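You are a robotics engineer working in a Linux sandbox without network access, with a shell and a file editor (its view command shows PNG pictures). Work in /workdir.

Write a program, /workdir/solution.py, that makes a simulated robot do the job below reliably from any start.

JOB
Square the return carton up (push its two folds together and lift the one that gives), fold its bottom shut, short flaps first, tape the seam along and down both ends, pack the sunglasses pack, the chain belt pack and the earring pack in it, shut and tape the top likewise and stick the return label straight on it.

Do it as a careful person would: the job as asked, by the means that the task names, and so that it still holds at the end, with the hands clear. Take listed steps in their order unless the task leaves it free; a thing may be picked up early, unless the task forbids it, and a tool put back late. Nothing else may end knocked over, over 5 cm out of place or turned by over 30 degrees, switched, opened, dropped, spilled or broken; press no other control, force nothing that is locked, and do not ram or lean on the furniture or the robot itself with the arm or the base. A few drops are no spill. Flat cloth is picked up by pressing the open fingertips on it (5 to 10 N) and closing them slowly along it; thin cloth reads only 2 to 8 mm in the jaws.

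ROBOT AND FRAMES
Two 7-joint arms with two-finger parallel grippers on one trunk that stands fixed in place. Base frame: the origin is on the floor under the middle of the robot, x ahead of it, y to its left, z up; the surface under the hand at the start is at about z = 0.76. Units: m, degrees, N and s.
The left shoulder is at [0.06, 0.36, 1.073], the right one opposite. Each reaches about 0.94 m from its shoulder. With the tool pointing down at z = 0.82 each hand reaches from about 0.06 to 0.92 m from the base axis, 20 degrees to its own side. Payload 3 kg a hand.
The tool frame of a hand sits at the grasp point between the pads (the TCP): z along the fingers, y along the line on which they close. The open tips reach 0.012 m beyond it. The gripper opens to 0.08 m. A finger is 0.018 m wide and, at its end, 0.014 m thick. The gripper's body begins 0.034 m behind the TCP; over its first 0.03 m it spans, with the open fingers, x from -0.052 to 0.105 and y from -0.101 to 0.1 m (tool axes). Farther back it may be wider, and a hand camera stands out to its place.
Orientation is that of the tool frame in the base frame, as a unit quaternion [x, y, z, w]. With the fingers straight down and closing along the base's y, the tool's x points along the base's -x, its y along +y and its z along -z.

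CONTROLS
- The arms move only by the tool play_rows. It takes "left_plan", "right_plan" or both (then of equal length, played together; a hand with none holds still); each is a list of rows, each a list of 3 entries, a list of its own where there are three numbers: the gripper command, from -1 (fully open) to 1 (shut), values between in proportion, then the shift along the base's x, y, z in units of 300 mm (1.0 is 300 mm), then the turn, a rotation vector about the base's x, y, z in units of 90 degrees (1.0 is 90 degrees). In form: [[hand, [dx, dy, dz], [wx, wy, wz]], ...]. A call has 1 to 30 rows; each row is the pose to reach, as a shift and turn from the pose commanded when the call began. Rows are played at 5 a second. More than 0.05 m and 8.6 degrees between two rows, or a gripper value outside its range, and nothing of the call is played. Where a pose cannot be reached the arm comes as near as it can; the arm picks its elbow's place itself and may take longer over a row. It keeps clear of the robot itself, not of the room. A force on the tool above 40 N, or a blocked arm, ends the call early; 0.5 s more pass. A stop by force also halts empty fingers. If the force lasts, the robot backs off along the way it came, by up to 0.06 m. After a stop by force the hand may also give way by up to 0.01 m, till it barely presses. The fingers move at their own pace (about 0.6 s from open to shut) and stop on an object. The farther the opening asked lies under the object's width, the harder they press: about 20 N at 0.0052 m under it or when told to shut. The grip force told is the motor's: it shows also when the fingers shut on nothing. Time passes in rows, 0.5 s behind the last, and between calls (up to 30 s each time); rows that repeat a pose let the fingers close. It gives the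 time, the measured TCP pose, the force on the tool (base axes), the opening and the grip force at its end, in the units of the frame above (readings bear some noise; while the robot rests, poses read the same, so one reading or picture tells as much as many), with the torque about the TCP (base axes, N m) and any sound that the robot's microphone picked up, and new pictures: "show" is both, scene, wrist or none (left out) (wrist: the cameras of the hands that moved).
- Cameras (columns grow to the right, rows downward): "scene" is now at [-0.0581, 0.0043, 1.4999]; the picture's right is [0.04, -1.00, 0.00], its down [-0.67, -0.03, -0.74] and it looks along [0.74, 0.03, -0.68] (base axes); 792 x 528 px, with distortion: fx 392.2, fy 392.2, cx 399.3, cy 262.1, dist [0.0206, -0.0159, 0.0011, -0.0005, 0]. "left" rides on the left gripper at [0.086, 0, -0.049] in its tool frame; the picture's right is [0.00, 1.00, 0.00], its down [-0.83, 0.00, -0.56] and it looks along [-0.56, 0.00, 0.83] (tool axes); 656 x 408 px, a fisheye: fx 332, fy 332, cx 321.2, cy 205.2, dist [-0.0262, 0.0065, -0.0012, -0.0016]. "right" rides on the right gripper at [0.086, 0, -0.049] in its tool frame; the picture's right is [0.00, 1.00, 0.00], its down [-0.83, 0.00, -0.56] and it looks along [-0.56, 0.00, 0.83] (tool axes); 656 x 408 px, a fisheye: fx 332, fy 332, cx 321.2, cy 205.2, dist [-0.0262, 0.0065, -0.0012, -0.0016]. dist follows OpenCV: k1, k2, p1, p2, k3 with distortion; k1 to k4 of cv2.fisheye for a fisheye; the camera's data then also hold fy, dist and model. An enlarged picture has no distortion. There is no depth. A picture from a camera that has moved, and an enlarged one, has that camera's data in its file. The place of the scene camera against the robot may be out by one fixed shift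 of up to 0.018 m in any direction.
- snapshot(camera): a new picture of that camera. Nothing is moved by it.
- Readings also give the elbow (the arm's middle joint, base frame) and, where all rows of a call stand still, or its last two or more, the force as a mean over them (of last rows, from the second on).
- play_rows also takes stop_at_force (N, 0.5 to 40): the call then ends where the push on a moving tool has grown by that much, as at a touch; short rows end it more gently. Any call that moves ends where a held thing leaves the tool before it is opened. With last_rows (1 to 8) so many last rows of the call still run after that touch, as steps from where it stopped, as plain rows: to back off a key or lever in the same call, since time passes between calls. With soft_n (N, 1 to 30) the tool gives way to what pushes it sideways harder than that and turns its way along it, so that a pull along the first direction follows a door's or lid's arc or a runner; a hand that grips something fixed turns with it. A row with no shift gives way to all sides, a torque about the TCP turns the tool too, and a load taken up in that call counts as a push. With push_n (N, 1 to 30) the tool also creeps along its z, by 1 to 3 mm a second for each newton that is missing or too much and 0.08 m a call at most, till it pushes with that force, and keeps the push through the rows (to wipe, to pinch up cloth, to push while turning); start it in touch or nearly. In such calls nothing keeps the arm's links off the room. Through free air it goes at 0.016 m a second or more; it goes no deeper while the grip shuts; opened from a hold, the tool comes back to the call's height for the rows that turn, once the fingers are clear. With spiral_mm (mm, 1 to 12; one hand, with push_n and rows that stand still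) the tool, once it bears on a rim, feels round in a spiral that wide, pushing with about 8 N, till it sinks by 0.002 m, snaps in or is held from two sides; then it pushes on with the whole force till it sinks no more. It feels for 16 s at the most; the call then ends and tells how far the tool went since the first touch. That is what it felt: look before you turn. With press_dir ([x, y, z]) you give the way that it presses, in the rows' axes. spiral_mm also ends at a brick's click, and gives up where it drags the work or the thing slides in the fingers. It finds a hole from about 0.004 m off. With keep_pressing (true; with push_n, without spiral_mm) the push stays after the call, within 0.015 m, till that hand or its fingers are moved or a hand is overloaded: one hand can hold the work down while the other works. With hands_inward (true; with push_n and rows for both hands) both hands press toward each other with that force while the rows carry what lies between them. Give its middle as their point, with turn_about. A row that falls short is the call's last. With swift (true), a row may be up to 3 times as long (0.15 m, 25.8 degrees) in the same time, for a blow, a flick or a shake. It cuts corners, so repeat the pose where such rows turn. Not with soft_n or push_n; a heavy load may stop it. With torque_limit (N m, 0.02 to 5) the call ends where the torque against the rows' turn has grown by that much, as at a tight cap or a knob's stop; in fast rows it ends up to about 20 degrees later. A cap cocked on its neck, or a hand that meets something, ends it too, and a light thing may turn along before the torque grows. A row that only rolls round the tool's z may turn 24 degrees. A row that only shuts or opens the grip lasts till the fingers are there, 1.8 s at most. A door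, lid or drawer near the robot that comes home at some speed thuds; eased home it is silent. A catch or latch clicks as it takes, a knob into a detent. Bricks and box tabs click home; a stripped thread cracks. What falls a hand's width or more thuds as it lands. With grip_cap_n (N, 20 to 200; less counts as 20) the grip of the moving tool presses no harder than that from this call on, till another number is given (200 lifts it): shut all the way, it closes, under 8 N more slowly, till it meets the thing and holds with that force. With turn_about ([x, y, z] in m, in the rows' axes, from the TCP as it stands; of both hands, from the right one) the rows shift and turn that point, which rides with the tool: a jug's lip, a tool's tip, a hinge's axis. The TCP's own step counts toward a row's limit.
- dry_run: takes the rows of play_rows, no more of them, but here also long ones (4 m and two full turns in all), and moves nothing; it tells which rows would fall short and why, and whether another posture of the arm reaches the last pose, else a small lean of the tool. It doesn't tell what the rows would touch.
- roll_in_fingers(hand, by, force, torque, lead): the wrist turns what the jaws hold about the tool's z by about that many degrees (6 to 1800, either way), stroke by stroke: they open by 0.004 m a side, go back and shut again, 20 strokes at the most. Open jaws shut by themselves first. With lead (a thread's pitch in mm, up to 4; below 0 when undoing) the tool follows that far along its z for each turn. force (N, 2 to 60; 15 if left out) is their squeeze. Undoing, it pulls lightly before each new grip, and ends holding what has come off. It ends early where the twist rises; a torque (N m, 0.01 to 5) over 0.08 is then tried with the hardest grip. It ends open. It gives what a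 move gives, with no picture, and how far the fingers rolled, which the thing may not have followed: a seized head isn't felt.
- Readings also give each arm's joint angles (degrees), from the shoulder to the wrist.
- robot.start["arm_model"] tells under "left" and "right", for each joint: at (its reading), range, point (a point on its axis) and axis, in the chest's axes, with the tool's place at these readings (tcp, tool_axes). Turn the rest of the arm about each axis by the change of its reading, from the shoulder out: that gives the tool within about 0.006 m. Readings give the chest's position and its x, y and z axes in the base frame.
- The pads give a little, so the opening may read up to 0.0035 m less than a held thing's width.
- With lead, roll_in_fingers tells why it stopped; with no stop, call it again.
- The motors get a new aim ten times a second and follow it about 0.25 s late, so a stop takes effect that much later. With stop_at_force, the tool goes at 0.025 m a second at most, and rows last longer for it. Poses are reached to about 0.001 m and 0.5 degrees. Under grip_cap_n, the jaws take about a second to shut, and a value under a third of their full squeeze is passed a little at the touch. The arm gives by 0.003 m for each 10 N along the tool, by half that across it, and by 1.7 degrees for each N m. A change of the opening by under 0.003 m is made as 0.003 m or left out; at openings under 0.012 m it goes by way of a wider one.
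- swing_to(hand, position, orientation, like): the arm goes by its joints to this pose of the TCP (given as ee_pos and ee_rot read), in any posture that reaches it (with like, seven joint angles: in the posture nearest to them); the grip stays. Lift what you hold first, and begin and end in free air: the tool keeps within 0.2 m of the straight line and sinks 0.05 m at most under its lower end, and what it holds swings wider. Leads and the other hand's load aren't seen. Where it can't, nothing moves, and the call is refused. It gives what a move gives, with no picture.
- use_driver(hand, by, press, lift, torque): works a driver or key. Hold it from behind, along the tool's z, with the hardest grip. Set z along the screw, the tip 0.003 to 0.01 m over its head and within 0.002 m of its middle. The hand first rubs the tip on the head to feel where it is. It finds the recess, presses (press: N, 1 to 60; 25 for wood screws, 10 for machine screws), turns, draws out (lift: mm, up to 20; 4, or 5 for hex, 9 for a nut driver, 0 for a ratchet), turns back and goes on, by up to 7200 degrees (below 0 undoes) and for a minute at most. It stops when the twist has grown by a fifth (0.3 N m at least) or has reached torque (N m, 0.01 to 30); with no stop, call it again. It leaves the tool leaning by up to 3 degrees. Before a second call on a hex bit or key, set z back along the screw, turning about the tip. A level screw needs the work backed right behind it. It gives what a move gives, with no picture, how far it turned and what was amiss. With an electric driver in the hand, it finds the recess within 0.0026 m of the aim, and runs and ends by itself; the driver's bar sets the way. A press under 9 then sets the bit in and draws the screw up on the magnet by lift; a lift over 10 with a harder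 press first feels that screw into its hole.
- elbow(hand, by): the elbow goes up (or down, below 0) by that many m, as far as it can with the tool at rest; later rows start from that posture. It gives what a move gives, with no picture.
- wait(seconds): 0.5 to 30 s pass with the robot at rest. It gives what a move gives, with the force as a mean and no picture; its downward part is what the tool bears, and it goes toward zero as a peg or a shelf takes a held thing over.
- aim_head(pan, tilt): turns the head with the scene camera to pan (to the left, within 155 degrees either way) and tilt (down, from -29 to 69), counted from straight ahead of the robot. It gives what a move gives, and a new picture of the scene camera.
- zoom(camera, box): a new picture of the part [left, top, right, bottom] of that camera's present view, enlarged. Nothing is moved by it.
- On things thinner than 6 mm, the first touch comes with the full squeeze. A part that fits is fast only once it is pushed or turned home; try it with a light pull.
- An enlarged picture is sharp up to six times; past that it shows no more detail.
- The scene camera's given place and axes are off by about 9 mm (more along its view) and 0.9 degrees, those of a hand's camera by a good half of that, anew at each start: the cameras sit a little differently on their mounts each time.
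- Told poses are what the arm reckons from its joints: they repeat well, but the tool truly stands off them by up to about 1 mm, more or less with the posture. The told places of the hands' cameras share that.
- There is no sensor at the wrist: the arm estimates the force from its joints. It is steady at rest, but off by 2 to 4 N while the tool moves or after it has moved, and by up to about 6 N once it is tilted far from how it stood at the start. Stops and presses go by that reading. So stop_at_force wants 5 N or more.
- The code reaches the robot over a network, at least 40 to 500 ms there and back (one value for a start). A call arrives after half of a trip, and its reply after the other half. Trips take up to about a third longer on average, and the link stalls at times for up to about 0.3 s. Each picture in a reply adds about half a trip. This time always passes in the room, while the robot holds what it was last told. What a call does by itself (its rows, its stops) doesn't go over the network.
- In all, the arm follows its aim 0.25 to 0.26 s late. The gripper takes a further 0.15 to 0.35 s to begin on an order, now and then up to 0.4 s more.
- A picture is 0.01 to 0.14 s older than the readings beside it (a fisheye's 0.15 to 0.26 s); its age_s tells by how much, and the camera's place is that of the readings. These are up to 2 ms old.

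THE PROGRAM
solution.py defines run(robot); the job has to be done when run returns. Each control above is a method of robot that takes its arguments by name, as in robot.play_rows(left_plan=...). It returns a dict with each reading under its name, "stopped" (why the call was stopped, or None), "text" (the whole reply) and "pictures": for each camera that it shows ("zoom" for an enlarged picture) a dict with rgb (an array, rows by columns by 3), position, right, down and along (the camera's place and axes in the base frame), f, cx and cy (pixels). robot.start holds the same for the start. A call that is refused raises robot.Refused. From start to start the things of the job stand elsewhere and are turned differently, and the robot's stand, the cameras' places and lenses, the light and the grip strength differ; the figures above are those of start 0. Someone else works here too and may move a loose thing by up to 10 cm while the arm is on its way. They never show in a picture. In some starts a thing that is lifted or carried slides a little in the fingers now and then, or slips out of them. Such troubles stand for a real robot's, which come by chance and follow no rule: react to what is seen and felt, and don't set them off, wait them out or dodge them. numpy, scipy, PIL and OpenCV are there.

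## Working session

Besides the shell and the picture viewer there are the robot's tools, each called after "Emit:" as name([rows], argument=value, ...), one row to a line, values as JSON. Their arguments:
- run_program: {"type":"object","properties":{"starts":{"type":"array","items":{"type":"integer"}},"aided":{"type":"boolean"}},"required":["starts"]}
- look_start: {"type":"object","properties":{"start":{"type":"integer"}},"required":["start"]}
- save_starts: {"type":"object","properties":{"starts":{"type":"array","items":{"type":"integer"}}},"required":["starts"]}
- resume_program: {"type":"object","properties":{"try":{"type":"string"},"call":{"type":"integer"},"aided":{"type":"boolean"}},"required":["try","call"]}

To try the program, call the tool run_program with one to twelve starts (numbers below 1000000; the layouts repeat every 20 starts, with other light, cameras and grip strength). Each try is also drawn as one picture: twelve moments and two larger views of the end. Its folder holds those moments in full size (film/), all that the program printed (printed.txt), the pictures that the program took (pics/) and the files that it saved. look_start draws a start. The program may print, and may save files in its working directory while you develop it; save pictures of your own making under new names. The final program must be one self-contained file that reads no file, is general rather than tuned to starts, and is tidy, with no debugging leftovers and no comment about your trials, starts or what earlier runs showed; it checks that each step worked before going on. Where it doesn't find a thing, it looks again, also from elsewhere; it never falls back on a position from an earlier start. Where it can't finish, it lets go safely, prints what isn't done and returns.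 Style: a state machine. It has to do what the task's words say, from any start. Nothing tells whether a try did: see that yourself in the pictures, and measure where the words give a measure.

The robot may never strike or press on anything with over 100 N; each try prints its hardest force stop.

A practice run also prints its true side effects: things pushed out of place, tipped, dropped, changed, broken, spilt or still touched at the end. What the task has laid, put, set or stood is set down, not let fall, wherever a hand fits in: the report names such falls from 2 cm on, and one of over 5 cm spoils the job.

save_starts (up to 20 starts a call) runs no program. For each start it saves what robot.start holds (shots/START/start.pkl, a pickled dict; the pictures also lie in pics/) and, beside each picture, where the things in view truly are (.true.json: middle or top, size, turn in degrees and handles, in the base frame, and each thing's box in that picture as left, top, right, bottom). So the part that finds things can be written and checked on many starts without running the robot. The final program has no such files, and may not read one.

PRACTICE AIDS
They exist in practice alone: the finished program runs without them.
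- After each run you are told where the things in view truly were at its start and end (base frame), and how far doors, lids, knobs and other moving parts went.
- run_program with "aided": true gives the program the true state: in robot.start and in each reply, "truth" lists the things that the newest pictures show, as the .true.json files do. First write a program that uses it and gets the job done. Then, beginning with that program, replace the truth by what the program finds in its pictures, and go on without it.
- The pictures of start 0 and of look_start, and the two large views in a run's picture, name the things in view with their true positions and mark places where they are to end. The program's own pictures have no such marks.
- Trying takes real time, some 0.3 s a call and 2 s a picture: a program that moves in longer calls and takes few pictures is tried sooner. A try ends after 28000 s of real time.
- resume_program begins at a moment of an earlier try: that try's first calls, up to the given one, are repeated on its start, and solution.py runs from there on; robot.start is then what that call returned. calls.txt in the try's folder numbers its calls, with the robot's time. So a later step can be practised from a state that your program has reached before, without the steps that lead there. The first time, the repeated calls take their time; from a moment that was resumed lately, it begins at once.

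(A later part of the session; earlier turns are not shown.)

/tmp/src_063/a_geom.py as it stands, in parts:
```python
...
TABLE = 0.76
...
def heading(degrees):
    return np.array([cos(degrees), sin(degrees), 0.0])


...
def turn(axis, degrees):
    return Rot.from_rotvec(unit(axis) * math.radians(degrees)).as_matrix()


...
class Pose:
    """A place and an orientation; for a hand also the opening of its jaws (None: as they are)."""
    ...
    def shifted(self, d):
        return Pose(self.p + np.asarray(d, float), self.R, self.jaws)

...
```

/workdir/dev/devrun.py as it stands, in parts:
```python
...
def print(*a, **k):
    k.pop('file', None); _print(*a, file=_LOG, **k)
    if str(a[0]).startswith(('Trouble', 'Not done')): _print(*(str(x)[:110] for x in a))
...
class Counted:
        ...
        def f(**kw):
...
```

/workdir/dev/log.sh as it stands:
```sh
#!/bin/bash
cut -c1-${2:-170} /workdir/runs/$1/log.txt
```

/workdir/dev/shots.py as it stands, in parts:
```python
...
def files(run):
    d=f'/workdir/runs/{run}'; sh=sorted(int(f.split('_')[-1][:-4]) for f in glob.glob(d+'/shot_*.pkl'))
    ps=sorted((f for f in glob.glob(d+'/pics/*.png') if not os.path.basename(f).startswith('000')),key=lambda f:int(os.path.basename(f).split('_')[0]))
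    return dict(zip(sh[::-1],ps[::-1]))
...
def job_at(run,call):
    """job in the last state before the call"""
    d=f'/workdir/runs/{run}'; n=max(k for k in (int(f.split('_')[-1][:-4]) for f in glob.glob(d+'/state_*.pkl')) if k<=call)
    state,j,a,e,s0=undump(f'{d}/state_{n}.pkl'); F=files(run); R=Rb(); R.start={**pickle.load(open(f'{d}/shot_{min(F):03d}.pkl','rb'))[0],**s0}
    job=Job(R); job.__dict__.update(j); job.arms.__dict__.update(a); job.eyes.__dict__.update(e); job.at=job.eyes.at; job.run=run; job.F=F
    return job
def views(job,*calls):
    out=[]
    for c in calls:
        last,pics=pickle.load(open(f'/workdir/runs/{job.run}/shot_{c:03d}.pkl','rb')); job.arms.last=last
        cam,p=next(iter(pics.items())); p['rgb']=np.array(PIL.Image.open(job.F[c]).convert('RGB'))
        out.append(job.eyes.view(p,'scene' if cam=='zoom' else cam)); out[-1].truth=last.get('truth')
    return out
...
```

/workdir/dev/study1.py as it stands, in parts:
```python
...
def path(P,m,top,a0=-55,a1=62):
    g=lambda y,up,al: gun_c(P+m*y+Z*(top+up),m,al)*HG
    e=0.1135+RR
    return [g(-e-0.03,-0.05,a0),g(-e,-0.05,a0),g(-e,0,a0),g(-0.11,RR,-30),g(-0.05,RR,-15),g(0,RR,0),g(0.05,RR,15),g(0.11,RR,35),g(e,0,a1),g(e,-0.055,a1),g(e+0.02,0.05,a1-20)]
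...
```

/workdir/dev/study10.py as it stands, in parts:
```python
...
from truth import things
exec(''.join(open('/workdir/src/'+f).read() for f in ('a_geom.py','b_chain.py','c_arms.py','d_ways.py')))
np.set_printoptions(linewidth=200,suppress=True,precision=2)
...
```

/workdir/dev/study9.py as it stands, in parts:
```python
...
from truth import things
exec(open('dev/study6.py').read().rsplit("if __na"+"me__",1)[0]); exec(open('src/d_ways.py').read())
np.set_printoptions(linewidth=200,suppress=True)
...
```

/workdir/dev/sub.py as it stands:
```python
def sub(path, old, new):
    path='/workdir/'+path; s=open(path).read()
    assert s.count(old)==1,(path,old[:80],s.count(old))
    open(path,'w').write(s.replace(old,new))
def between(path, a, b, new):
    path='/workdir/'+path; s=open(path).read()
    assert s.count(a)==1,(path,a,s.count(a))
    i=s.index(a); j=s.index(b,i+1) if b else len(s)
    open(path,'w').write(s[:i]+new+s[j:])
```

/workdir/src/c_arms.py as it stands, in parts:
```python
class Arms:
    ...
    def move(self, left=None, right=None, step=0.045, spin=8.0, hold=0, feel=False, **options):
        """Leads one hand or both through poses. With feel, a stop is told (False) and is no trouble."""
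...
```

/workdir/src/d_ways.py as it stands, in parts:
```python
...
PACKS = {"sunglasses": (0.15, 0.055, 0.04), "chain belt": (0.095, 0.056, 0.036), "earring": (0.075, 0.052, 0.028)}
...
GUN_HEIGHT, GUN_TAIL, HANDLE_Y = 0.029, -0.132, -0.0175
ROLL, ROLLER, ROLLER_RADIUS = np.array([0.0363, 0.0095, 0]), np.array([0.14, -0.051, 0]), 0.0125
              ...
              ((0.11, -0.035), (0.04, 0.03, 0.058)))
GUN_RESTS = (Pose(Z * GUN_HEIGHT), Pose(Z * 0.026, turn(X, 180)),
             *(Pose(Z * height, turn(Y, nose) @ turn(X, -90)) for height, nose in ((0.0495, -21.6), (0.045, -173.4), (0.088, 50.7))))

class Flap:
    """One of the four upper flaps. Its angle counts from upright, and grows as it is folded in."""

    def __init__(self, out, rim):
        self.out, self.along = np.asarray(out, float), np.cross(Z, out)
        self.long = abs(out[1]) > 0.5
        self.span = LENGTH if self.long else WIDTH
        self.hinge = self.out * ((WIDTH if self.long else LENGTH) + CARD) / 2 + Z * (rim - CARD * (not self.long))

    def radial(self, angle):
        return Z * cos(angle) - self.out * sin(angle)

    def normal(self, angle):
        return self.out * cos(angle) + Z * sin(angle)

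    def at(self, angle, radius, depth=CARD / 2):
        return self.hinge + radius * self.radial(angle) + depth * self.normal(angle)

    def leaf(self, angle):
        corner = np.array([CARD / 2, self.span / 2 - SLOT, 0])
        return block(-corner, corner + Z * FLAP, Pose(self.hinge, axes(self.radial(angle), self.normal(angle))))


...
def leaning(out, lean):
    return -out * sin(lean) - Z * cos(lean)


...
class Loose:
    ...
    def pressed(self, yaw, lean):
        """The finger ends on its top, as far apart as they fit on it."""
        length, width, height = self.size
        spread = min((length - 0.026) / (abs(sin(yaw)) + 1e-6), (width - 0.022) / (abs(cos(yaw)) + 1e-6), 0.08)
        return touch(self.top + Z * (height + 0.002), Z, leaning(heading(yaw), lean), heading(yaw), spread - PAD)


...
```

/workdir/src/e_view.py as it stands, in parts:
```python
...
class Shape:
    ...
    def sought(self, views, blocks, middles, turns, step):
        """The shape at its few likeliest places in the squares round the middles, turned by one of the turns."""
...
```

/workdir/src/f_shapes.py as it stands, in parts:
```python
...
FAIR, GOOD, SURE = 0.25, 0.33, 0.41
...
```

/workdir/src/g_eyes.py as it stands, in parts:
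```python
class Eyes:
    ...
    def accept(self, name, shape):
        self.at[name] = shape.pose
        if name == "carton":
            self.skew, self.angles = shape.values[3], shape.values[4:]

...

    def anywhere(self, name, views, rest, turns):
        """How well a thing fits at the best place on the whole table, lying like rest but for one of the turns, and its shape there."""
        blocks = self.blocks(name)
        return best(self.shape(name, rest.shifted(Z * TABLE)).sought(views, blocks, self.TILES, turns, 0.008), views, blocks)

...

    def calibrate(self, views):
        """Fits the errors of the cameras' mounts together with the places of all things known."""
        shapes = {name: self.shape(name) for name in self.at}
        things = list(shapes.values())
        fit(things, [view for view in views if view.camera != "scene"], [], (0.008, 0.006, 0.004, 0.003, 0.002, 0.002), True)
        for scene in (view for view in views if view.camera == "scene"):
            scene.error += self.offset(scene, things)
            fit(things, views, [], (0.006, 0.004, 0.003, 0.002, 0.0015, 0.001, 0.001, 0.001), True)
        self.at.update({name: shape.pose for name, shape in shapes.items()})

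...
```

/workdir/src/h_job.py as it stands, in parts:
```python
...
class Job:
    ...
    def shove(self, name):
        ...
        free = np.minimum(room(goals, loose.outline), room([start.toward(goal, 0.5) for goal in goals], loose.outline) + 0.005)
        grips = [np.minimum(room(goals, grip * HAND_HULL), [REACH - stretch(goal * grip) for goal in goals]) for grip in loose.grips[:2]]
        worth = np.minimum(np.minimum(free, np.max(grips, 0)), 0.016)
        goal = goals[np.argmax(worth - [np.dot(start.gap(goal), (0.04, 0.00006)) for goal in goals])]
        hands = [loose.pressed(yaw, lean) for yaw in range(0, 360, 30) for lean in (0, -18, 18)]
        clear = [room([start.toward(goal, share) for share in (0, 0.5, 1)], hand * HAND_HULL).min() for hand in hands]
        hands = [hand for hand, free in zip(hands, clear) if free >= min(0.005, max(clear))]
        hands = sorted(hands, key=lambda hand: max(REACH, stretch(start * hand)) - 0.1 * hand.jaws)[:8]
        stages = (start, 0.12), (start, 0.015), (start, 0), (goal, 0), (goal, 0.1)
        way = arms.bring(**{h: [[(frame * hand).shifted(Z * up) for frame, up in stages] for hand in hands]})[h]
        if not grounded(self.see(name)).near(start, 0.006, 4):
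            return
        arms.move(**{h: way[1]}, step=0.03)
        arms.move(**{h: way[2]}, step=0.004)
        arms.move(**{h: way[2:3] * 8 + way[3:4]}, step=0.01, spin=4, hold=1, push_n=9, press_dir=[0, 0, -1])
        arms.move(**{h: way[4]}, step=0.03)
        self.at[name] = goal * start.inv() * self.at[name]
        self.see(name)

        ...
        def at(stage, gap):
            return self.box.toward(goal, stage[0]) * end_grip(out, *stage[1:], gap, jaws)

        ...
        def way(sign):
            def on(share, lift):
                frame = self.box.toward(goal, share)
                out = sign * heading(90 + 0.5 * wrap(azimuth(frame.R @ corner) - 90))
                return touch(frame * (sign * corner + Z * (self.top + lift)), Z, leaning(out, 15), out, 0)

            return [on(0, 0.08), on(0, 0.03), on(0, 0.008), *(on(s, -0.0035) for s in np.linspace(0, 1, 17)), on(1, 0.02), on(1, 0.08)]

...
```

Emit:
run_program(starts=[41,42], aided=true)

```text
start 41: the program ran to its end; ended at 888 s after 393 calls; force stops 0; side effects: none; picture: runs/064_start41/film.png
truly, at the start (base frame, m): return carton middle [0.624, -0.085, 0.762], turned -96.0 degrees; sunglasses pack middle [0.677, 0.113, 0.78], turned -74.0 degrees; return carton inside top [0.58, -0.081, 0.843], turned -96.0 degrees; chain belt pack middle [0.511, 0.087, 0.778], turned -94.0 degrees; earring pack middle [0.581, 0.265, 0.774], turned -17.0 degrees; return label middle [0.696, 0.246, 0.835], turned -89.0 degrees; label feeder middle [0.722, 0.247, 0.797], turned -89.0 degrees; return carton back wall middle [0.609, -0.244, 0.771], turned to 178.0 degrees (shut 90.0, open 0.0); return carton back bottom flap middle [0.518, -0.235, 0.771], turned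 to 0.0 degrees (shut 90.0, open 0.0); return carton right bottom flap middle [0.519, -0.266, 0.765], turned to -0.0 degrees (shut 90.0, open 0.0); return carton front bottom flap middle [0.534, -0.076, 0.762], turned to 0.0 degrees (shut 90.0, open 0.0); return carton left wall middle [0.627, -0.055, 0.768], turned to 2.0 degrees (shut 90.0, open 0.0); return carton left bottom flap middle [0.54, -0.046, 0.768], turned to 0.0 degrees (shut 90.0, open 0.0); return carton back top flap middle [0.7, -0.253, 0.771], turned to 0.0 degrees (shut 90.0, open 0.0); return carton front top flap middle [0.715, -0.094, 0.762], turned to 0.0 degrees (shut 90.0, open 0.0); return carton left top flap middle [0.714, -0.063, 0.768], turned to 0.0 degrees (shut 90.0, open 0.0)
truly, at the end (base frame, m): return carton middle [0.628, -0.084, 0.762], turned -97.0 degrees; sunglasses pack middle [0.665, 0.101, 0.78], turned -63.0 degrees; return carton inside top [0.584, -0.078, 0.843], turned -97.0 degrees; chain belt pack middle [0.511, 0.087, 0.778], turned -94.0 degrees; earring pack middle [0.567, 0.265, 0.774], turned -60.0 degrees; return label middle [0.696, 0.246, 0.835], turned -89.0 degrees
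truly, parts that move: return carton back wall turns from 90 (shut) to 0 (open) degrees: 178 at the start, 178 to 178 on the way, 178 at the end; return carton back bottom flap turns from 90 (shut) to 0 (open) degrees: 0 at the start, 0 to 0.1 on the way, 0.1 at the end; return carton right bottom flap turns from 90 (shut) to 0 (open) degrees: -0 at the start, -0 to -0 on the way, -0 at the end; return carton front bottom flap turns from 90 (shut) to 0 (open) degrees: 0 at the start, 0 to 0 on the way, 0 at the end; return carton left wall turns from 90 (shut) to 0 (open) degrees: 2 at the start, 2 to 2 on the way, 2 at the end; return carton left bottom flap turns from 90 (shut) to 0 (open) degrees: 0 at the start, 0 to 0 on the way, 0 at the end; return carton back top flap turns from 90 (shut) to 0 (open) degrees: 0 at the start, 0 to 0 on the way, 0 at the end; return carton front top flap turns from 90 (shut) to 0 (open) degrees: 0 at the start, 0 to 0 on the way, 0 at the end
Trouble in check_gun: the gun is not where it was
Trouble in check_gun: the gun is not where it was
Trouble in check_gun: the gun is not where it was
Trouble in check_gun: the gun is not where it was
Trouble in check_gun: the gun is not where it was
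Trouble in check_gun: the gun is not where it was
Trouble in check_gun: the gun is not where it was
Trouble in check_gun: the gun is not where it was
Not done: square the carton up; fold the bottom shut; tape the bottom; pack the sunglasses; pack the chain belt; pack th

start 42: the program ran to its end; ended at 658 s after 341 calls; force stops 1, the hardest at 40 N; side effects: none; picture: runs/064_start42/film.png
truly, at the start (base frame, m): return carton middle [0.653, -0.116, 0.762], turned -99.0 degrees; sunglasses pack middle [0.77, 0.119, 0.78], turned -98.0 degrees; return carton inside top [0.609, -0.109, 0.843], turned -99.0 degrees; chain belt pack middle [0.533, 0.151, 0.778], turned -52.0 degrees; earring pack middle [0.599, 0.269, 0.774], turned 178.0 degrees; return label middle [0.744, 0.247, 0.835], turned -97.0 degrees; label feeder middle [0.77, 0.244, 0.797], turned -97.0 degrees; return carton back bottom flap middle [0.538, -0.26, 0.771], turned to 0.0 degrees (shut 90.0, open 0.0); return carton back wall middle [0.628, -0.274, 0.771], turned to 178.0 degrees (shut 90.0, open 0.0); return carton front bottom flap middle [0.563, -0.102, 0.762], turned to 0.0 degrees (shut 90.0, open 0.0); return carton left bottom flap middle [0.571, -0.073, 0.768], turned to 0.0 degrees (shut 90.0, open 0.0); return carton left wall middle [0.658, -0.086, 0.768], turned to 2.0 degrees (shut 90.0, open 0.0); return carton right bottom flap middle [0.537, -0.29, 0.765], turned to -0.0 degrees (shut 90.0, open 0.0); return carton back top flap middle [0.718, -0.288, 0.771], turned to 0.0 degrees (shut 90.0, open 0.0); return carton front top flap middle [0.743, -0.13, 0.762], turned to 0.0 degrees (shut 90.0, open 0.0); return carton left top flap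 middle [0.744, -0.1, 0.768], turned to 0.0 degrees (shut 90.0, open 0.0)
truly, at the end (base frame, m): return carton middle [0.65, -0.114, 0.762], turned -98.0 degrees; sunglasses pack middle [0.771, 0.061, 0.78], turned -98.0 degrees; return carton inside top [0.606, -0.108, 0.843], turned -98.0 degrees; chain belt pack middle [0.533, 0.152, 0.778], turned -52.0 degrees; earring pack middle [0.625, 0.343, 0.774], turned 178.0 degrees; return label middle [0.744, 0.247, 0.835], turned -97.0 degrees; blue tape gun middle [0.714, -0.51, 0.789], turned 10.0 degrees; return carton right top flap middle [0.709, -0.315, 0.765], turned to -0.0 degrees (shut 90.0, open 0.0); return carton right wall middle [0.623, -0.302, 0.765], turned to 2.0 degrees (shut 90.0, open 0.0); return carton back top flap middle [0.718, -0.286, 0.771], turned to 0.4 degrees (shut 90.0, open 0.0); return carton back wall middle [0.627, -0.272, 0.771], turned to 178.0 degrees (shut 90.0, open 0.0); return carton right bottom flap middle [0.536, -0.289, 0.765], turned to 0.0 degrees (shut 90.0, open 0.0); return carton back bottom flap middle [0.537, -0.259, 0.771], turned to 0.0 degrees (shut 90.0, open 0.0); dragon t-shirt middle [0.654, -0.904, 0.801], its own corners (two of the hem, then the upper outer ends) [[0.519, -0.86, 0.762], [0.655, -0.886, 0.761], [0.569, -0.98, 0.763], [0.585, -0.826, 0.761]], the middle of its top edge [0.794, -0.913, 0.769], 13% lying open; return carton front top flap middle [0.741, -0.128, 0.762], turned to 0.0 degrees (shut 90.0, open 0.0)
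truly, parts that move: return carton back bottom flap turns from 90 (shut) to 0 (open) degrees: 0 at the start, 0 to 0 on the way, 0 at the end; return carton back wall turns from 90 (shut) to 0 (open) degrees: 178 at the start, 178 to 178 on the way, 178 at the end; return carton front bottom flap turns from 90 (shut) to 0 (open) degrees: 0 at the start, 0 to 0 on the way, 0 at the end; return carton left bottom flap turns from 90 (shut) to 0 (open) degrees: 0 at the start, 0 to 0 on the way, 0 at the end; return carton left wall turns from 90 (shut) to 0 (open) degrees: 2 at the start, 2 to 2 on the way, 2 at the end; return carton right bottom flap turns from 90 (shut) to 0 (open) degrees: -0 at the start, -0 to -0 on the way, 0 at the end; return carton back top flap turns from 90 (shut) to 0 (open) degrees: 0 at the start, 0 to 0.4 on the way, 0.4 at the end; return carton front top flap turns from 90 (shut) to 0 (open) degrees: 0 at the start, 0 to 0 on the way, 0 at the end
Trouble in make_room: the left hand fell short
Trouble in make_room: stopped in row 3 (left hand): the force on the tool passed its limit at 40 N (the readin
```

```bash
cd /workdir; for r in 41 42; do echo "## $r"; dev/log.sh 064_start$r 140 | grep -v "anywhere\|calibrate" | head -62 | tail -n +3; done
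```

```text
## 41
== make_room call 15 t=32.9 rt=101
    20 locate sunglasses 0.60 [0.677 0.115] 16 off [-1. -0.] -0 err [0.2 1.5] 0.3
    27 locate sunglasses 0.59 [0.665 0.102] 27 off [3. 2.] -4 err [0.3 0.8] 0.4
    32 locate chain belt 0.66 [0.512 0.089] -4 off [-0. -1.] 0 err [1.  1.6] 0.1
    39 locate chain belt 0.63 [0.512 0.089] -4 off [ 0. -0.] -0 err [1.1 1.5] 0.0
    45 locate earring 0.64 [0.581 0.266] 73 off [-1. -1.] 1 err [0.3 1. ] -0.0
    52 locate earring 0.61 [0.567 0.266] 30 off [ 1. -1.] 2 err [-0.   1.2] 0.0
== check_tape call 54 t=133.2 rt=203
TEST 4
    57 locate gun 0.52 [ 0.65  -0.522] 16 off [-0. -0.] -0 
    62 locate gun 0.52 [ 0.65  -0.523] 15 off [ 0. -1.] -0 err [0.5 0.2] -0.6
drop 0.002
    82 recover 1 0.48 [  0.622  -0.468 148.832] cpu 75
    82 locate gun 0.48 [ 0.622 -0.468] 149 off [-0. -0.] -0 
gun R2 [-0.77 -0.63  0.  ]
== check_gun call 82 t=186.1 rt=346
    85 locate gun 0.45 [ 0.621 -0.468] 149 off [-1.  1.] 0 
== fetch_gun call 85 t=186.1 rt=372
== right_gun call 85 t=186.1 rt=372
    90 locate gun 0.36 [ 0.62  -0.468] 148 off [-1. -1.] -2 err [-1.4  1.6] -0.4 tilt 90
   refused swing_to it found no way there; nothing moved
== check_gun call 102 t=260.9 rt=429
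    105 locate gun 0.49 [ 0.661 -0.51 ] 8 off [11. 11.] -7 err [0.2 0.7] 0.3
== check_tape call 105 t=260.9 rt=433
TEST 2
    108 locate gun 0.53 [ 0.661 -0.51 ] 8 off [ 0. -0.] -0 err [0.2 0.6] 0.3
    115 locate gun 0.52 [ 0.661 -0.51 ] 8 off [-0. -0.] -0 err [-0.1  0.6] 0.1
drop 0.078
    135 recover 0 0.23 [  0.608  -0.478 350.488] cpu 76
gun R2 [0. 0. 1.]
== check_gun call 135 t=318.6 rt=582
    138 locate gun 0.19 NO [ 0.694 -0.519] -24 off [33. -8.] -32 
   at check_gun:1679>see:1197
Trouble in check_gun: the gun is not where it was
== review call 138 t=318.6 rt=608
    142 locate flat carton 0.50 [ 0.619 -0.163] -98 off [1. 1.] -2 err [0.8 0.7] -0.6
    145 locate label 0.61 [0.697 0.247] 1 off [-1. -0.] -0 err [1.4 1. ] 0.2
    148 locate gun 0.18 NO [ 0.704 -0.501] -8 off [43. 10.] -16 
    158 recover 0 0.24 [  0.583  -0.477 350.699] cpu 75
    161 locate sunglasses 0.56 [0.666 0.102] 27 off [0. 0.] 0 err [0.6 1. ] 0.4
    164 locate chain belt 0.63 [0.513 0.089] -4 off [1. 0.] 0 err [1.6 1.8] 0.2
    167 locate earring 0.60 [0.568 0.267] 30 off [1. 0.] 0 err [0.9 1.7] 0.2
== check_gun call 167 t=377.8 rt=757
    170 locate gun 0.18 NO [ 0.706 -0.501] -8 off [45.  9.] -16 
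   at check_gun:1679>see:1197
Trouble in check_gun: the gun is not where it was
== review call 170 t=377.8 rt=762
    174 locate flat carton 0.52 [ 0.619 -0.163] -98 off [ 0. -0.] -0 err [0.9 0.6] -0.6
    177 locate label 0.60 [0.697 0.247] 1 off [ 0. -0.] 0 err [1.4 1. ] 0.2
    180 locate gun 0.19 NO [ 0.705 -0.501] -8 off [44.  9.] -16 
    190 recover 0 0.24 [  0.591  -0.478 350.347] cpu 71
    193 locate sunglasses 0.56 [0.666 0.102] 27 off [-0. -0.] 0 err [0.6 1. ] 0.4
    196 locate chain belt 0.63 [0.513 0.089] -4 off [0. 0.] -0 err [1.8 1.9] 0.0
    199 locate earring 0.60 [0.568 0.267] 30 off [0. 0.] -0 err [0.9 1.7] 0.1
== check_gun call 199 t=444.7 rt=908
    202 locate gun 0.19 NO [ 0.705 -0.502] -8 off [45.  9.] -16 
   at check_gun:1679>see:1197
Trouble in check_gun: the gun is not where it was
== review call 202 t=444.7 rt=913
    206 locate flat carton 0.51 [ 0.619 -0.163] -98 off [-0.  0.] -0 err [0.8 0.7] -0.6
## 42
== make_room call 15 t=31.5 rt=96
    20 locate sunglasses 0.59 [0.77  0.119] -8 off [-0. -1.] -0 err [0.  0.2] 0.2
    27 locate sunglasses 0.59 [0.771 0.061] -8 off [0. 2.] 0 err [-0.5 -0.2] 0.3
    32 locate chain belt 0.60 [0.532 0.151] 37 off [-0. -1.] -1 err [-0.9  0.5] -0.7
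    39 locate chain belt 0.57 [0.532 0.152] 37 off [-0.  0.] 0 err [-1.1  0.6] -0.7
    44 locate earring 0.65 [0.598 0.269] -92 off [-0. -1.] -0 err [-0.8  0.3] -0.1
   at shoves:2012>shove:1404>move:300
Trouble in make_room: the left hand fell short
== review call 47 t=110.0 rt=174
    54 locate flat carton 0.60 [ 0.64  -0.196] -99 off [-0. -0.] -0 err [-0.9 -0.6] -0.0
    57 locate label 0.62 [0.743 0.247] -7 off [-1. -0.] 0 err [-0.7 -0.1] 0.4
    60 locate gun 0.49 [ 0.711 -0.509] 10 off [-1. -0.] -0 
    63 locate sunglasses 0.61 [0.77  0.061] -8 off [-0.  1.] 0 err [-0.7  0.4] 0.4
    66 locate chain belt 0.61 [0.532 0.152] 38 off [0. 0.] 0 err [-0.8  0.9] -0.3
    69 locate earring 0.61 [0.684 0.298] -92 off [86. 29.] -0 err [-0.8  0.2] -0.3
== make_room call 69 t=119.2 rt=211
    74 locate sunglasses 0.61 [0.77  0.061] -8 off [-0. -0.] 0 err [-0.8  0.1] 0.4
    81 locate sunglasses 0.62 [0.77  0.061] -8 off [-0.  0.] 0 err [-1.1  0.3] 0.5
    86 locate chain belt 0.61 [0.532 0.152] 37 off [-0. -0.] -0 err [-1.2  0.6] -0.7
   ! stopped 89 play_rows stopped in row 3 (left hand): the force on the tool passed its limit at 40 N (the readings are from after the stop
   at shoves:2012>shove:1404>move:300
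Trouble in make_room: stopped in row 3 (left hand): the force on the tool passed its limit at 40 N (the readings are from after the stop); t
== review call 89 t=161.1 rt=245
    95 locate flat carton 0.60 [ 0.639 -0.195] -99 off [-0.  0.] 0 err [-1.1 -0.5] -0.0
    98 locate label 0.63 [0.743 0.247] -7 off [-0.  0.] -0 err [-0.8 -0. ] 0.3
    101 locate gun 0.49 [ 0.711 -0.51 ] 10 off [ 0. -0.] -0 
    104 locate sunglasses 0.61 [0.77  0.062] -8 off [0. 0.] -0 err [-0.8  0.7] 0.4
    107 locate chain belt 0.64 [0.532 0.152] 38 off [0. 0.] 0 err [-0.8  1. ] -0.4
    110 locate earring 0.61 [0.684 0.298] -92 off [ 0. -0.] -0 err [-0.7  0.2] -0.4
== make_room call 110 t=167.2 rt=278
    115 locate sunglasses 0.61 [0.77  0.061] -7 off [-0. -0.] 0 err [-1.1  0.4] 0.5
    122 locate sunglasses 0.61 [0.77  0.061] -7 off [-0.  0.] 0 err [-1.2  0.5] 0.5
    127 locate chain belt 0.64 [0.532 0.152] 37 off [-0. -0.] -0 err [-1.1  0.8] -0.6
    134 locate chain belt 0.60 [0.532 0.152] 38 off [-0.  0.] 0 err [-1.5  0.1] -0.4
    142 locate earring 0.56 [0.685 0.298] -92 off [ 0. -0.] -0 err [-0.4  0.1] -0.5
    149 locate earring 0.52 [0.624 0.343] -92 off [-0. -0.] 0 err [-0.6  0. ] -0.1
== check_tape call 151 t=241.7 rt=355
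TEST 4
    154 locate gun 0.49 [ 0.711 -0.509] 10 off [-0.  0.] 0 
    159 locate gun 0.56 [ 0.712 -0.511] 10 off [ 0. -1.] -0 err [-1.2 -0.7] 0.2
drop 0.002
    179 recover 1 0.33 [  0.725  -0.531 121.475] cpu 72
    179 locate gun 0.51 [ 0.737 -0.549] 122 off [ 0. -0.] 0 
gun R2 [ 0.37 -0.93  0.  ]
== check_gun call 179 t=292.8 rt=497
    182 locate gun 0.48 [ 0.737 -0.55 ] 122 off [-0. -1.] -0 
== fetch_gun call 182 t=292.8 rt=522
== right_gun call 182 t=292.8 rt=522
    187 locate gun 0.40 [ 0.737 -0.55 ] 122 off [ 0. -1.] -0 err [-1.  -0.5] -0.1 tilt 90
== check_gun call 200 t=364.7 rt=574
    203 locate gun 0.54 [ 0.706 -0.522] 19 off [ -6. -13.] 9 err [-0.8 -0.4] 0.2
== check_tape call 203 t=364.7 rt=579
TEST 2
    206 locate gun 0.53 [ 0.706 -0.522] 19 off [ 0. -0.] -0 err [-0.7 -0.4] 0.2
    211 locate gun 0.57 [ 0.706 -0.523] 19 off [-0. -0.] 0 err [-1.  -0.8] 0.5
drop 0.078
    233 recover 1 0.29 [  0.674  -0.453 129.3  ] cpu 71
    233 locate gun 0.34 [ 0.685 -0.461] 134 off [-0.  0.] 0 
gun R2 [ 0.37 -0.93  0.  ]
== check_gun call 233 t=418.5 rt=749
```

```bash
cd /workdir; dev/log.sh 064_start42 140 | grep -v "anywhere\|calibrate" | sed -n '63,100p'; f(){ awk -v a=$2 -v b=$3 '$1>=a && $1<=b' runs/064_start$1/joints.txt | grep -v "zoom\|snap" | sed 's/| r .*//' | cut -c1-150; }; f 42 45 47; f 42 87 89;  f 42 21 24; f 41 21 24; f 41 33 36; python3 - <<'E'
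import sys; sys.path.insert(0,'/workdir/dev')
from shots import *
ims=[]
for run,ks in (('064_start41',(133,130,127)),):
    F=files(run); print([k for k in F if 120<k<137])
    ims+=[cv2.resize(np.array(PIL.Image.open(F[max(n for n in F if n<=k)]).convert('RGB')),(420,290),interpolation=cv2.INTER_AREA) for k in ks]
PIL.Image.fromarray(np.concatenate(ims,1)).save('/tmp/m.png')
E
```

```text
    236 locate gun 0.36 [ 0.685 -0.461] 134 off [-1. -0.] -0 
== fetch_gun call 236 t=418.5 rt=776
== right_gun call 236 t=418.5 rt=776
    241 locate gun 0.38 [ 0.685 -0.461] 133 off [-0. -0.] -0 err [ 3.5 -5.5] 0.3 tilt 90
== check_gun call 252 t=486.1 rt=823
    255 locate gun 0.49 [ 0.661 -0.561] 26 off [-51. -52.] 15 err [-0.8  0.2] -0.3
== fetch_gun call 255 t=486.1 rt=827
    260 locate gun 0.56 [ 0.661 -0.562] 26 off [-0. -1.] 0 err [-1.  -0.6] -0.0
== check_gun call 270 t=516.0 rt=865
    273 locate gun 0.57 [ 0.714 -0.507] 10 off [2. 2.] -0 err [-1.  -0.3] 0.3
== check_tape call 273 t=516.0 rt=869
TEST 3
    276 locate gun 0.57 [ 0.714 -0.507] 10 off [-0. -0.] -0 err [-1.  -0.4] 0.3
    281 locate gun 0.57 [ 0.714 -0.507] 10 off [-0.  0.] -0 err [-1.2 -0.2] 0.3
drop 0.093
    301 recover 1 0.45 [  0.53   -0.542 163.563] cpu 68
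    301 locate gun 0.45 [ 0.531 -0.542] 164 off [ 0. -0.] 0 
gun R2 [-0.77 -0.63  0.  ]
== check_gun call 301 t=562.5 rt=1000
    304 locate gun 0.49 [ 0.529 -0.542] 164 off [-1.  0.] 0 
== fetch_gun call 304 t=562.5 rt=1026
== right_gun call 304 t=562.5 rt=1026
    309 locate gun 0.42 [ 0.529 -0.54 ] 166 off [0. 1.] 1 err [-1.8  2.7] 1.6 tilt 90
== check_gun call 320 t=630.8 rt=1072
    323 locate gun 0.54 [ 0.644 -0.52 ] 2 off [11.  4.] -9 err [-1.1 -0.7] -0.4
== fetch_gun call 323 t=630.8 rt=1076
    328 locate gun 0.57 [ 0.644 -0.52 ] 2 off [-0. -0.] -0 err [-1.2 -0.8] -0.4
== check_gun call 338 t=656.8 rt=1110
    341 locate gun 0.58 [ 0.712 -0.51 ] 10 off [ 0. -1.] -0 err [-1.5  0. ] 0.2
== check_tape call 341 t=656.8 rt=1114
== END ['square the carton up', 'fold the bottom shut', 'tape the bottom', 'pack the sunglasses', 'pack the chain belt', 'pack the earring',
45 play_rows 105.1 | l [0.595 0.273 0.82 ] F[-2.5, -0.6, 0.2] o43.0/0 q[18.5, 29.6, -7.8, 115.3, -3.4, 51.9, -18.6] 
46 play_rows 106.8 | l [0.595 0.273 0.804] F[-0.8, 0.7, -0.1] o43.0/0 q[18.3, 31.4, -7.6, 115.1, -3.2, 50.3, -18.5] 
47 play_rows 110.0 | l [0.566 0.273 0.775] F[1.7, 2.7, 8.3] o42.7/0 q[18.5, 31.9, -7.1, 120.7, -3.2, 44.1, -17.7] 
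87 play_rows 158.1 | l [0.528 0.153 0.827] F[-1.2, -0.2, 0.7] o55.0/0 q[23.5, 25.4, 0.3, 120.5, 0.1, 52.4, 1.3] 
88 play_rows 159.7 | l [0.528 0.153 0.812] F[-1.6, 0.3, 1.2] o55.0/0 q[23.5, 27.2, 0.3, 120.4, 0.1, 50.7, 1.3] 
89 play_rows 161.1 | l [0.529 0.153 0.811] F[-0.6, 1.6, 0.8] o55.0/0 q[23.4, 27.4, 0.3, 120.3, 0.2, 50.6, 1.2] 
21 play_rows 70.0 | l [0.77  0.115 0.832] F[0.4, -0.7, -2.8] o66.0/0 q[27.6, 54.1, -17.0, 74.0, 38.6, 56.6, 77.1] 
22 play_rows 71.7 | l [0.769 0.116 0.816] F[0.9, 1.3, 1.0] o66.0/0 q[27.3, 55.5, -16.5, 73.6, 39.0, 55.5, 76.7] 
23 play_rows 75.5 | l [0.771 0.057 0.814] F[0.8, 2.5, 10.3] o66.0/0 q[29.9, 59.9, -15.6, 66.0, 37.7, 56.4, 82.9] 
24 play_rows 77.2 | l [0.769 0.056 0.908] F[0.3, 0.0, -1.8] o66.0/0 q[30.8, 50.8, -17.0, 68.5, 35.0, 62.5, 85.9] 
21 play_rows 74.4 | l [0.676 0.119 0.831] F[0.3, -0.1, -0.2] o66.0/0 q[16.7, 44.2, 9.9, 88.0, -23.2, 62.6, -35.5] 
22 play_rows 76.2 | l [0.676 0.119 0.816] F[1.0, 0.3, -0.2] o66.0/0 q[16.7, 45.6, 9.6, 87.9, -23.6, 61.3, -35.2] 
23 play_rows 79.7 | l [0.662 0.104 0.815] F[4.0, 0.2, 8.7] o65.5/0 q[18.0, 46.0, 9.2, 87.0, -18.1, 63.5, -22.9] 
24 play_rows 81.5 | l [0.66  0.104 0.909] F[0.8, 0.0, -1.1] o66.0/0 q[17.5, 37.3, 10.3, 87.1, -16.3, 72.1, -24.7] 
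33 play_rows 93.0 | l [0.51  0.093 0.827] F[0.1, 0.6, 0.4] o54.0/0 q[20.1, 26.6, 13.0, 119.9, -19.2, 51.5, -17.1] 
34 play_rows 94.7 | l [0.511 0.093 0.812] F[0.0, 0.4, -0.3] o54.0/0 q[20.4, 28.4, 12.6, 119.6, -19.9, 50.0, -16.5] 
35 play_rows 97.7 | l [0.511 0.092 0.811] F[-1.4, -0.7, 8.3] o54.0/0 q[20.5, 28.6, 12.5, 119.6, -20.2, 49.7, -16.2] 
36 play_rows 99.5 | l [0.51  0.094 0.907] F[0.4, 1.3, -0.8] o54.0/0 q[19.1, 17.4, 14.9, 119.6, -15.6, 60.4, -20.3] 
[136, 135, 134, 133, 131, 128]
```

View /tmp/m.png

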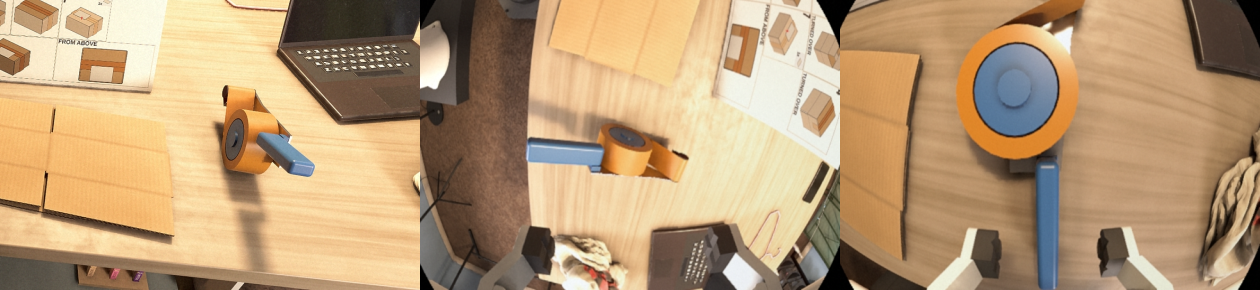

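```bash
cd /workdir; export OMP_NUM_THREADS=1; cat > /tmp/p4.py <<'E'
import sys; sys.path.insert(0,'/workdir/dev')
from sub import *
H,D,C,G,F,V=('src/'+f for f in ('h_job.py','d_ways.py','c_arms.py','g_eyes.py','f_shapes.py','e_view.py'))
sub(D,"Z * (height + 0.002), Z, leaning(heading(yaw), lean)","Z * (height - 0.002), Z, leaning(heading(yaw), lean)")
sub(H,"stages = (start, 0.12), (start, 0.015), (start, 0), (goal, 0), (goal, 0.1)","stages = (start, 0.12), (start, 0.02), (start, 0.006), (start, 0), (goal, 0), (goal, 0.1)")
sub(H,'''        arms.move(**{h: way[2]}, step=0.004)
        arms.move(**{h: way[2:3] * 8 + way[3:4]}, step=0.01, spin=4, hold=1, push_n=9, press_dir=[0, 0, -1])
        arms.move(**{h: way[4]}, step=0.03)
''','''        arms.move(**{h: way[2]}, step=0.005)
        arms.move(**{h: way[3]}, step=0.001, hold=1)
        arms.move(**{h: way[3:4] * 3 + way[4:5]}, step=0.01, spin=4, hold=1, push_n=9, press_dir=[0, 0, -1])
        arms.move(**{h: way[5]}, step=0.03)
''')
between(D,'GUN_RESTS = (','\n\nclass Flap','''GUN_RESTS = (Pose(Z * GUN_HEIGHT), Pose(Z * 0.026, turn(X, 180)), Pose(Z * 0.045, turn(Y, -6.6) @ turn(X, 90)),
             *(Pose(Z * 0.0542, turn(Y, nose) @ turn(X, -90)) * Pose(-ROLL) for nose in np.linspace(-21.6, 50.7, 19)))
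''')
between(G,'    def anywhere(self','    def calibrate(self','''    def anywhere(self, name, views, rest, turns, tiles=TILES):
        """How well a thing fits at the best place on the table, lying like rest but for one of the turns, and its shape there."""
        blocks = self.blocks(name)
        return best(self.shape(name, rest.shifted(Z * TABLE)).sought(views, blocks, tiles, turns, 0.008), views, blocks)

    def recover(self, name, views):
        """Searches the whole table for a thing that may have fallen on any of its sides. True if it is found."""
        found, turns = [], range(0, 180 if name in (*PACKS, "carton") else 360, 10)
        for size in itertools.permutations(PACKS[name]) if name in PACKS else [None]:
            if size and size[0] < size[1]:
                continue
            self.sizes[name] = size
            for rest in GUN_RESTS[::6] if name == "gun" else [Pose(self.at[name].p * Z - Z * TABLE)]:
                found.append((*self.anywhere(name, views, rest, turns), size))
        merit, shape, self.sizes[name] = max(found, key=lambda f: f[0])
        if name == "gun":
            merit, shape = max((self.anywhere(name, views, rest, turns, [shape.values[:2]]) for rest in GUN_RESTS), key=lambda f: f[0])
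        if merit > GOOD:
            self.accept(name, shape)
        return merit > GOOD

''')
sub(G,'GUN_RESTS[::6]','GUN_RESTS[::12]')
E
python3 /tmp/p4.py; cat > /tmp/i7.py <<'E'
import sys; sys.path.insert(0,'/workdir/dev')
from shots import *
import time,multiprocessing as mp
J=[(os.path.basename(d),int(l.split()[0])) for d in sorted(glob.glob('/workdir/runs/06[34]_*')) for l in open(d+'/log.txt') if ' recover ' in l]
J=[j for k,j in enumerate(J) if not(j[0] in('064_start41',) and j[1]>140) and j[1]!=556]
_b=best
def best(*a):
    r=_b(*a); L.append(r); return r
def one(j):
    global L; L=[]; run,c=j; job=job_at(run,c); ks=[k for k in sorted(job.F) if k<=c][-5:]
    what=[l for l in open(f'/workdir/runs/{run}/log.txt') if l.split()[0]==str(c) and 'anywhere' in l][0].split()[2]
    if what!='gun': return None
    V=views(job,*ks); t=time.process_time(); ok=job.eyes.recover('gun',V); g=job.at['gun']; m=[r[0] for r in L]
    return f"{run[2:]} {c} {ok} coarse {np.round(m[:2],2)} fine k={np.argmax(m[2:])} {np.round(sorted(m[2:])[-3:],2)} flat {np.round(m[2:4],2)} {np.round(g.p,3)} {g.yaw:.0f} cpu {time.process_time()-t:.0f}"
with mp.Pool(2) as p:
    for r in p.imap(one,J):
        if r: print(r,flush=True)
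E
timeout 570 python3 /tmp/i7.py
```

```text
multiprocessing.pool.RemoteTraceback: 
"""
Traceback (most recent call last):
  File "/tmp/i7.py", line 14, in one
    return f"{run[2:]} {c} {ok} coarse {np.round(m[:2],2)} fine k={np.argmax(m[2:])} {np.round(sorted(m[2:])[-3:],2)} flat {np.round(m[2:4],2)} {np.round(g.p,3)} {g.yaw:.0f} cpu {time.process_time()-t:.0f}"
                                                                   ~~~~~~~~~^^^^^^^
ValueError: attempt to get argmax of an empty sequence
"""

The above exception was the direct cause of the following exception:

Traceback (most recent call last):
  File "/tmp/i7.py", line 16, in <module>
    for r in p.imap(one,J):
             ~~~~~~^^^^^^^
ValueError: attempt to get argmax of an empty sequence
```

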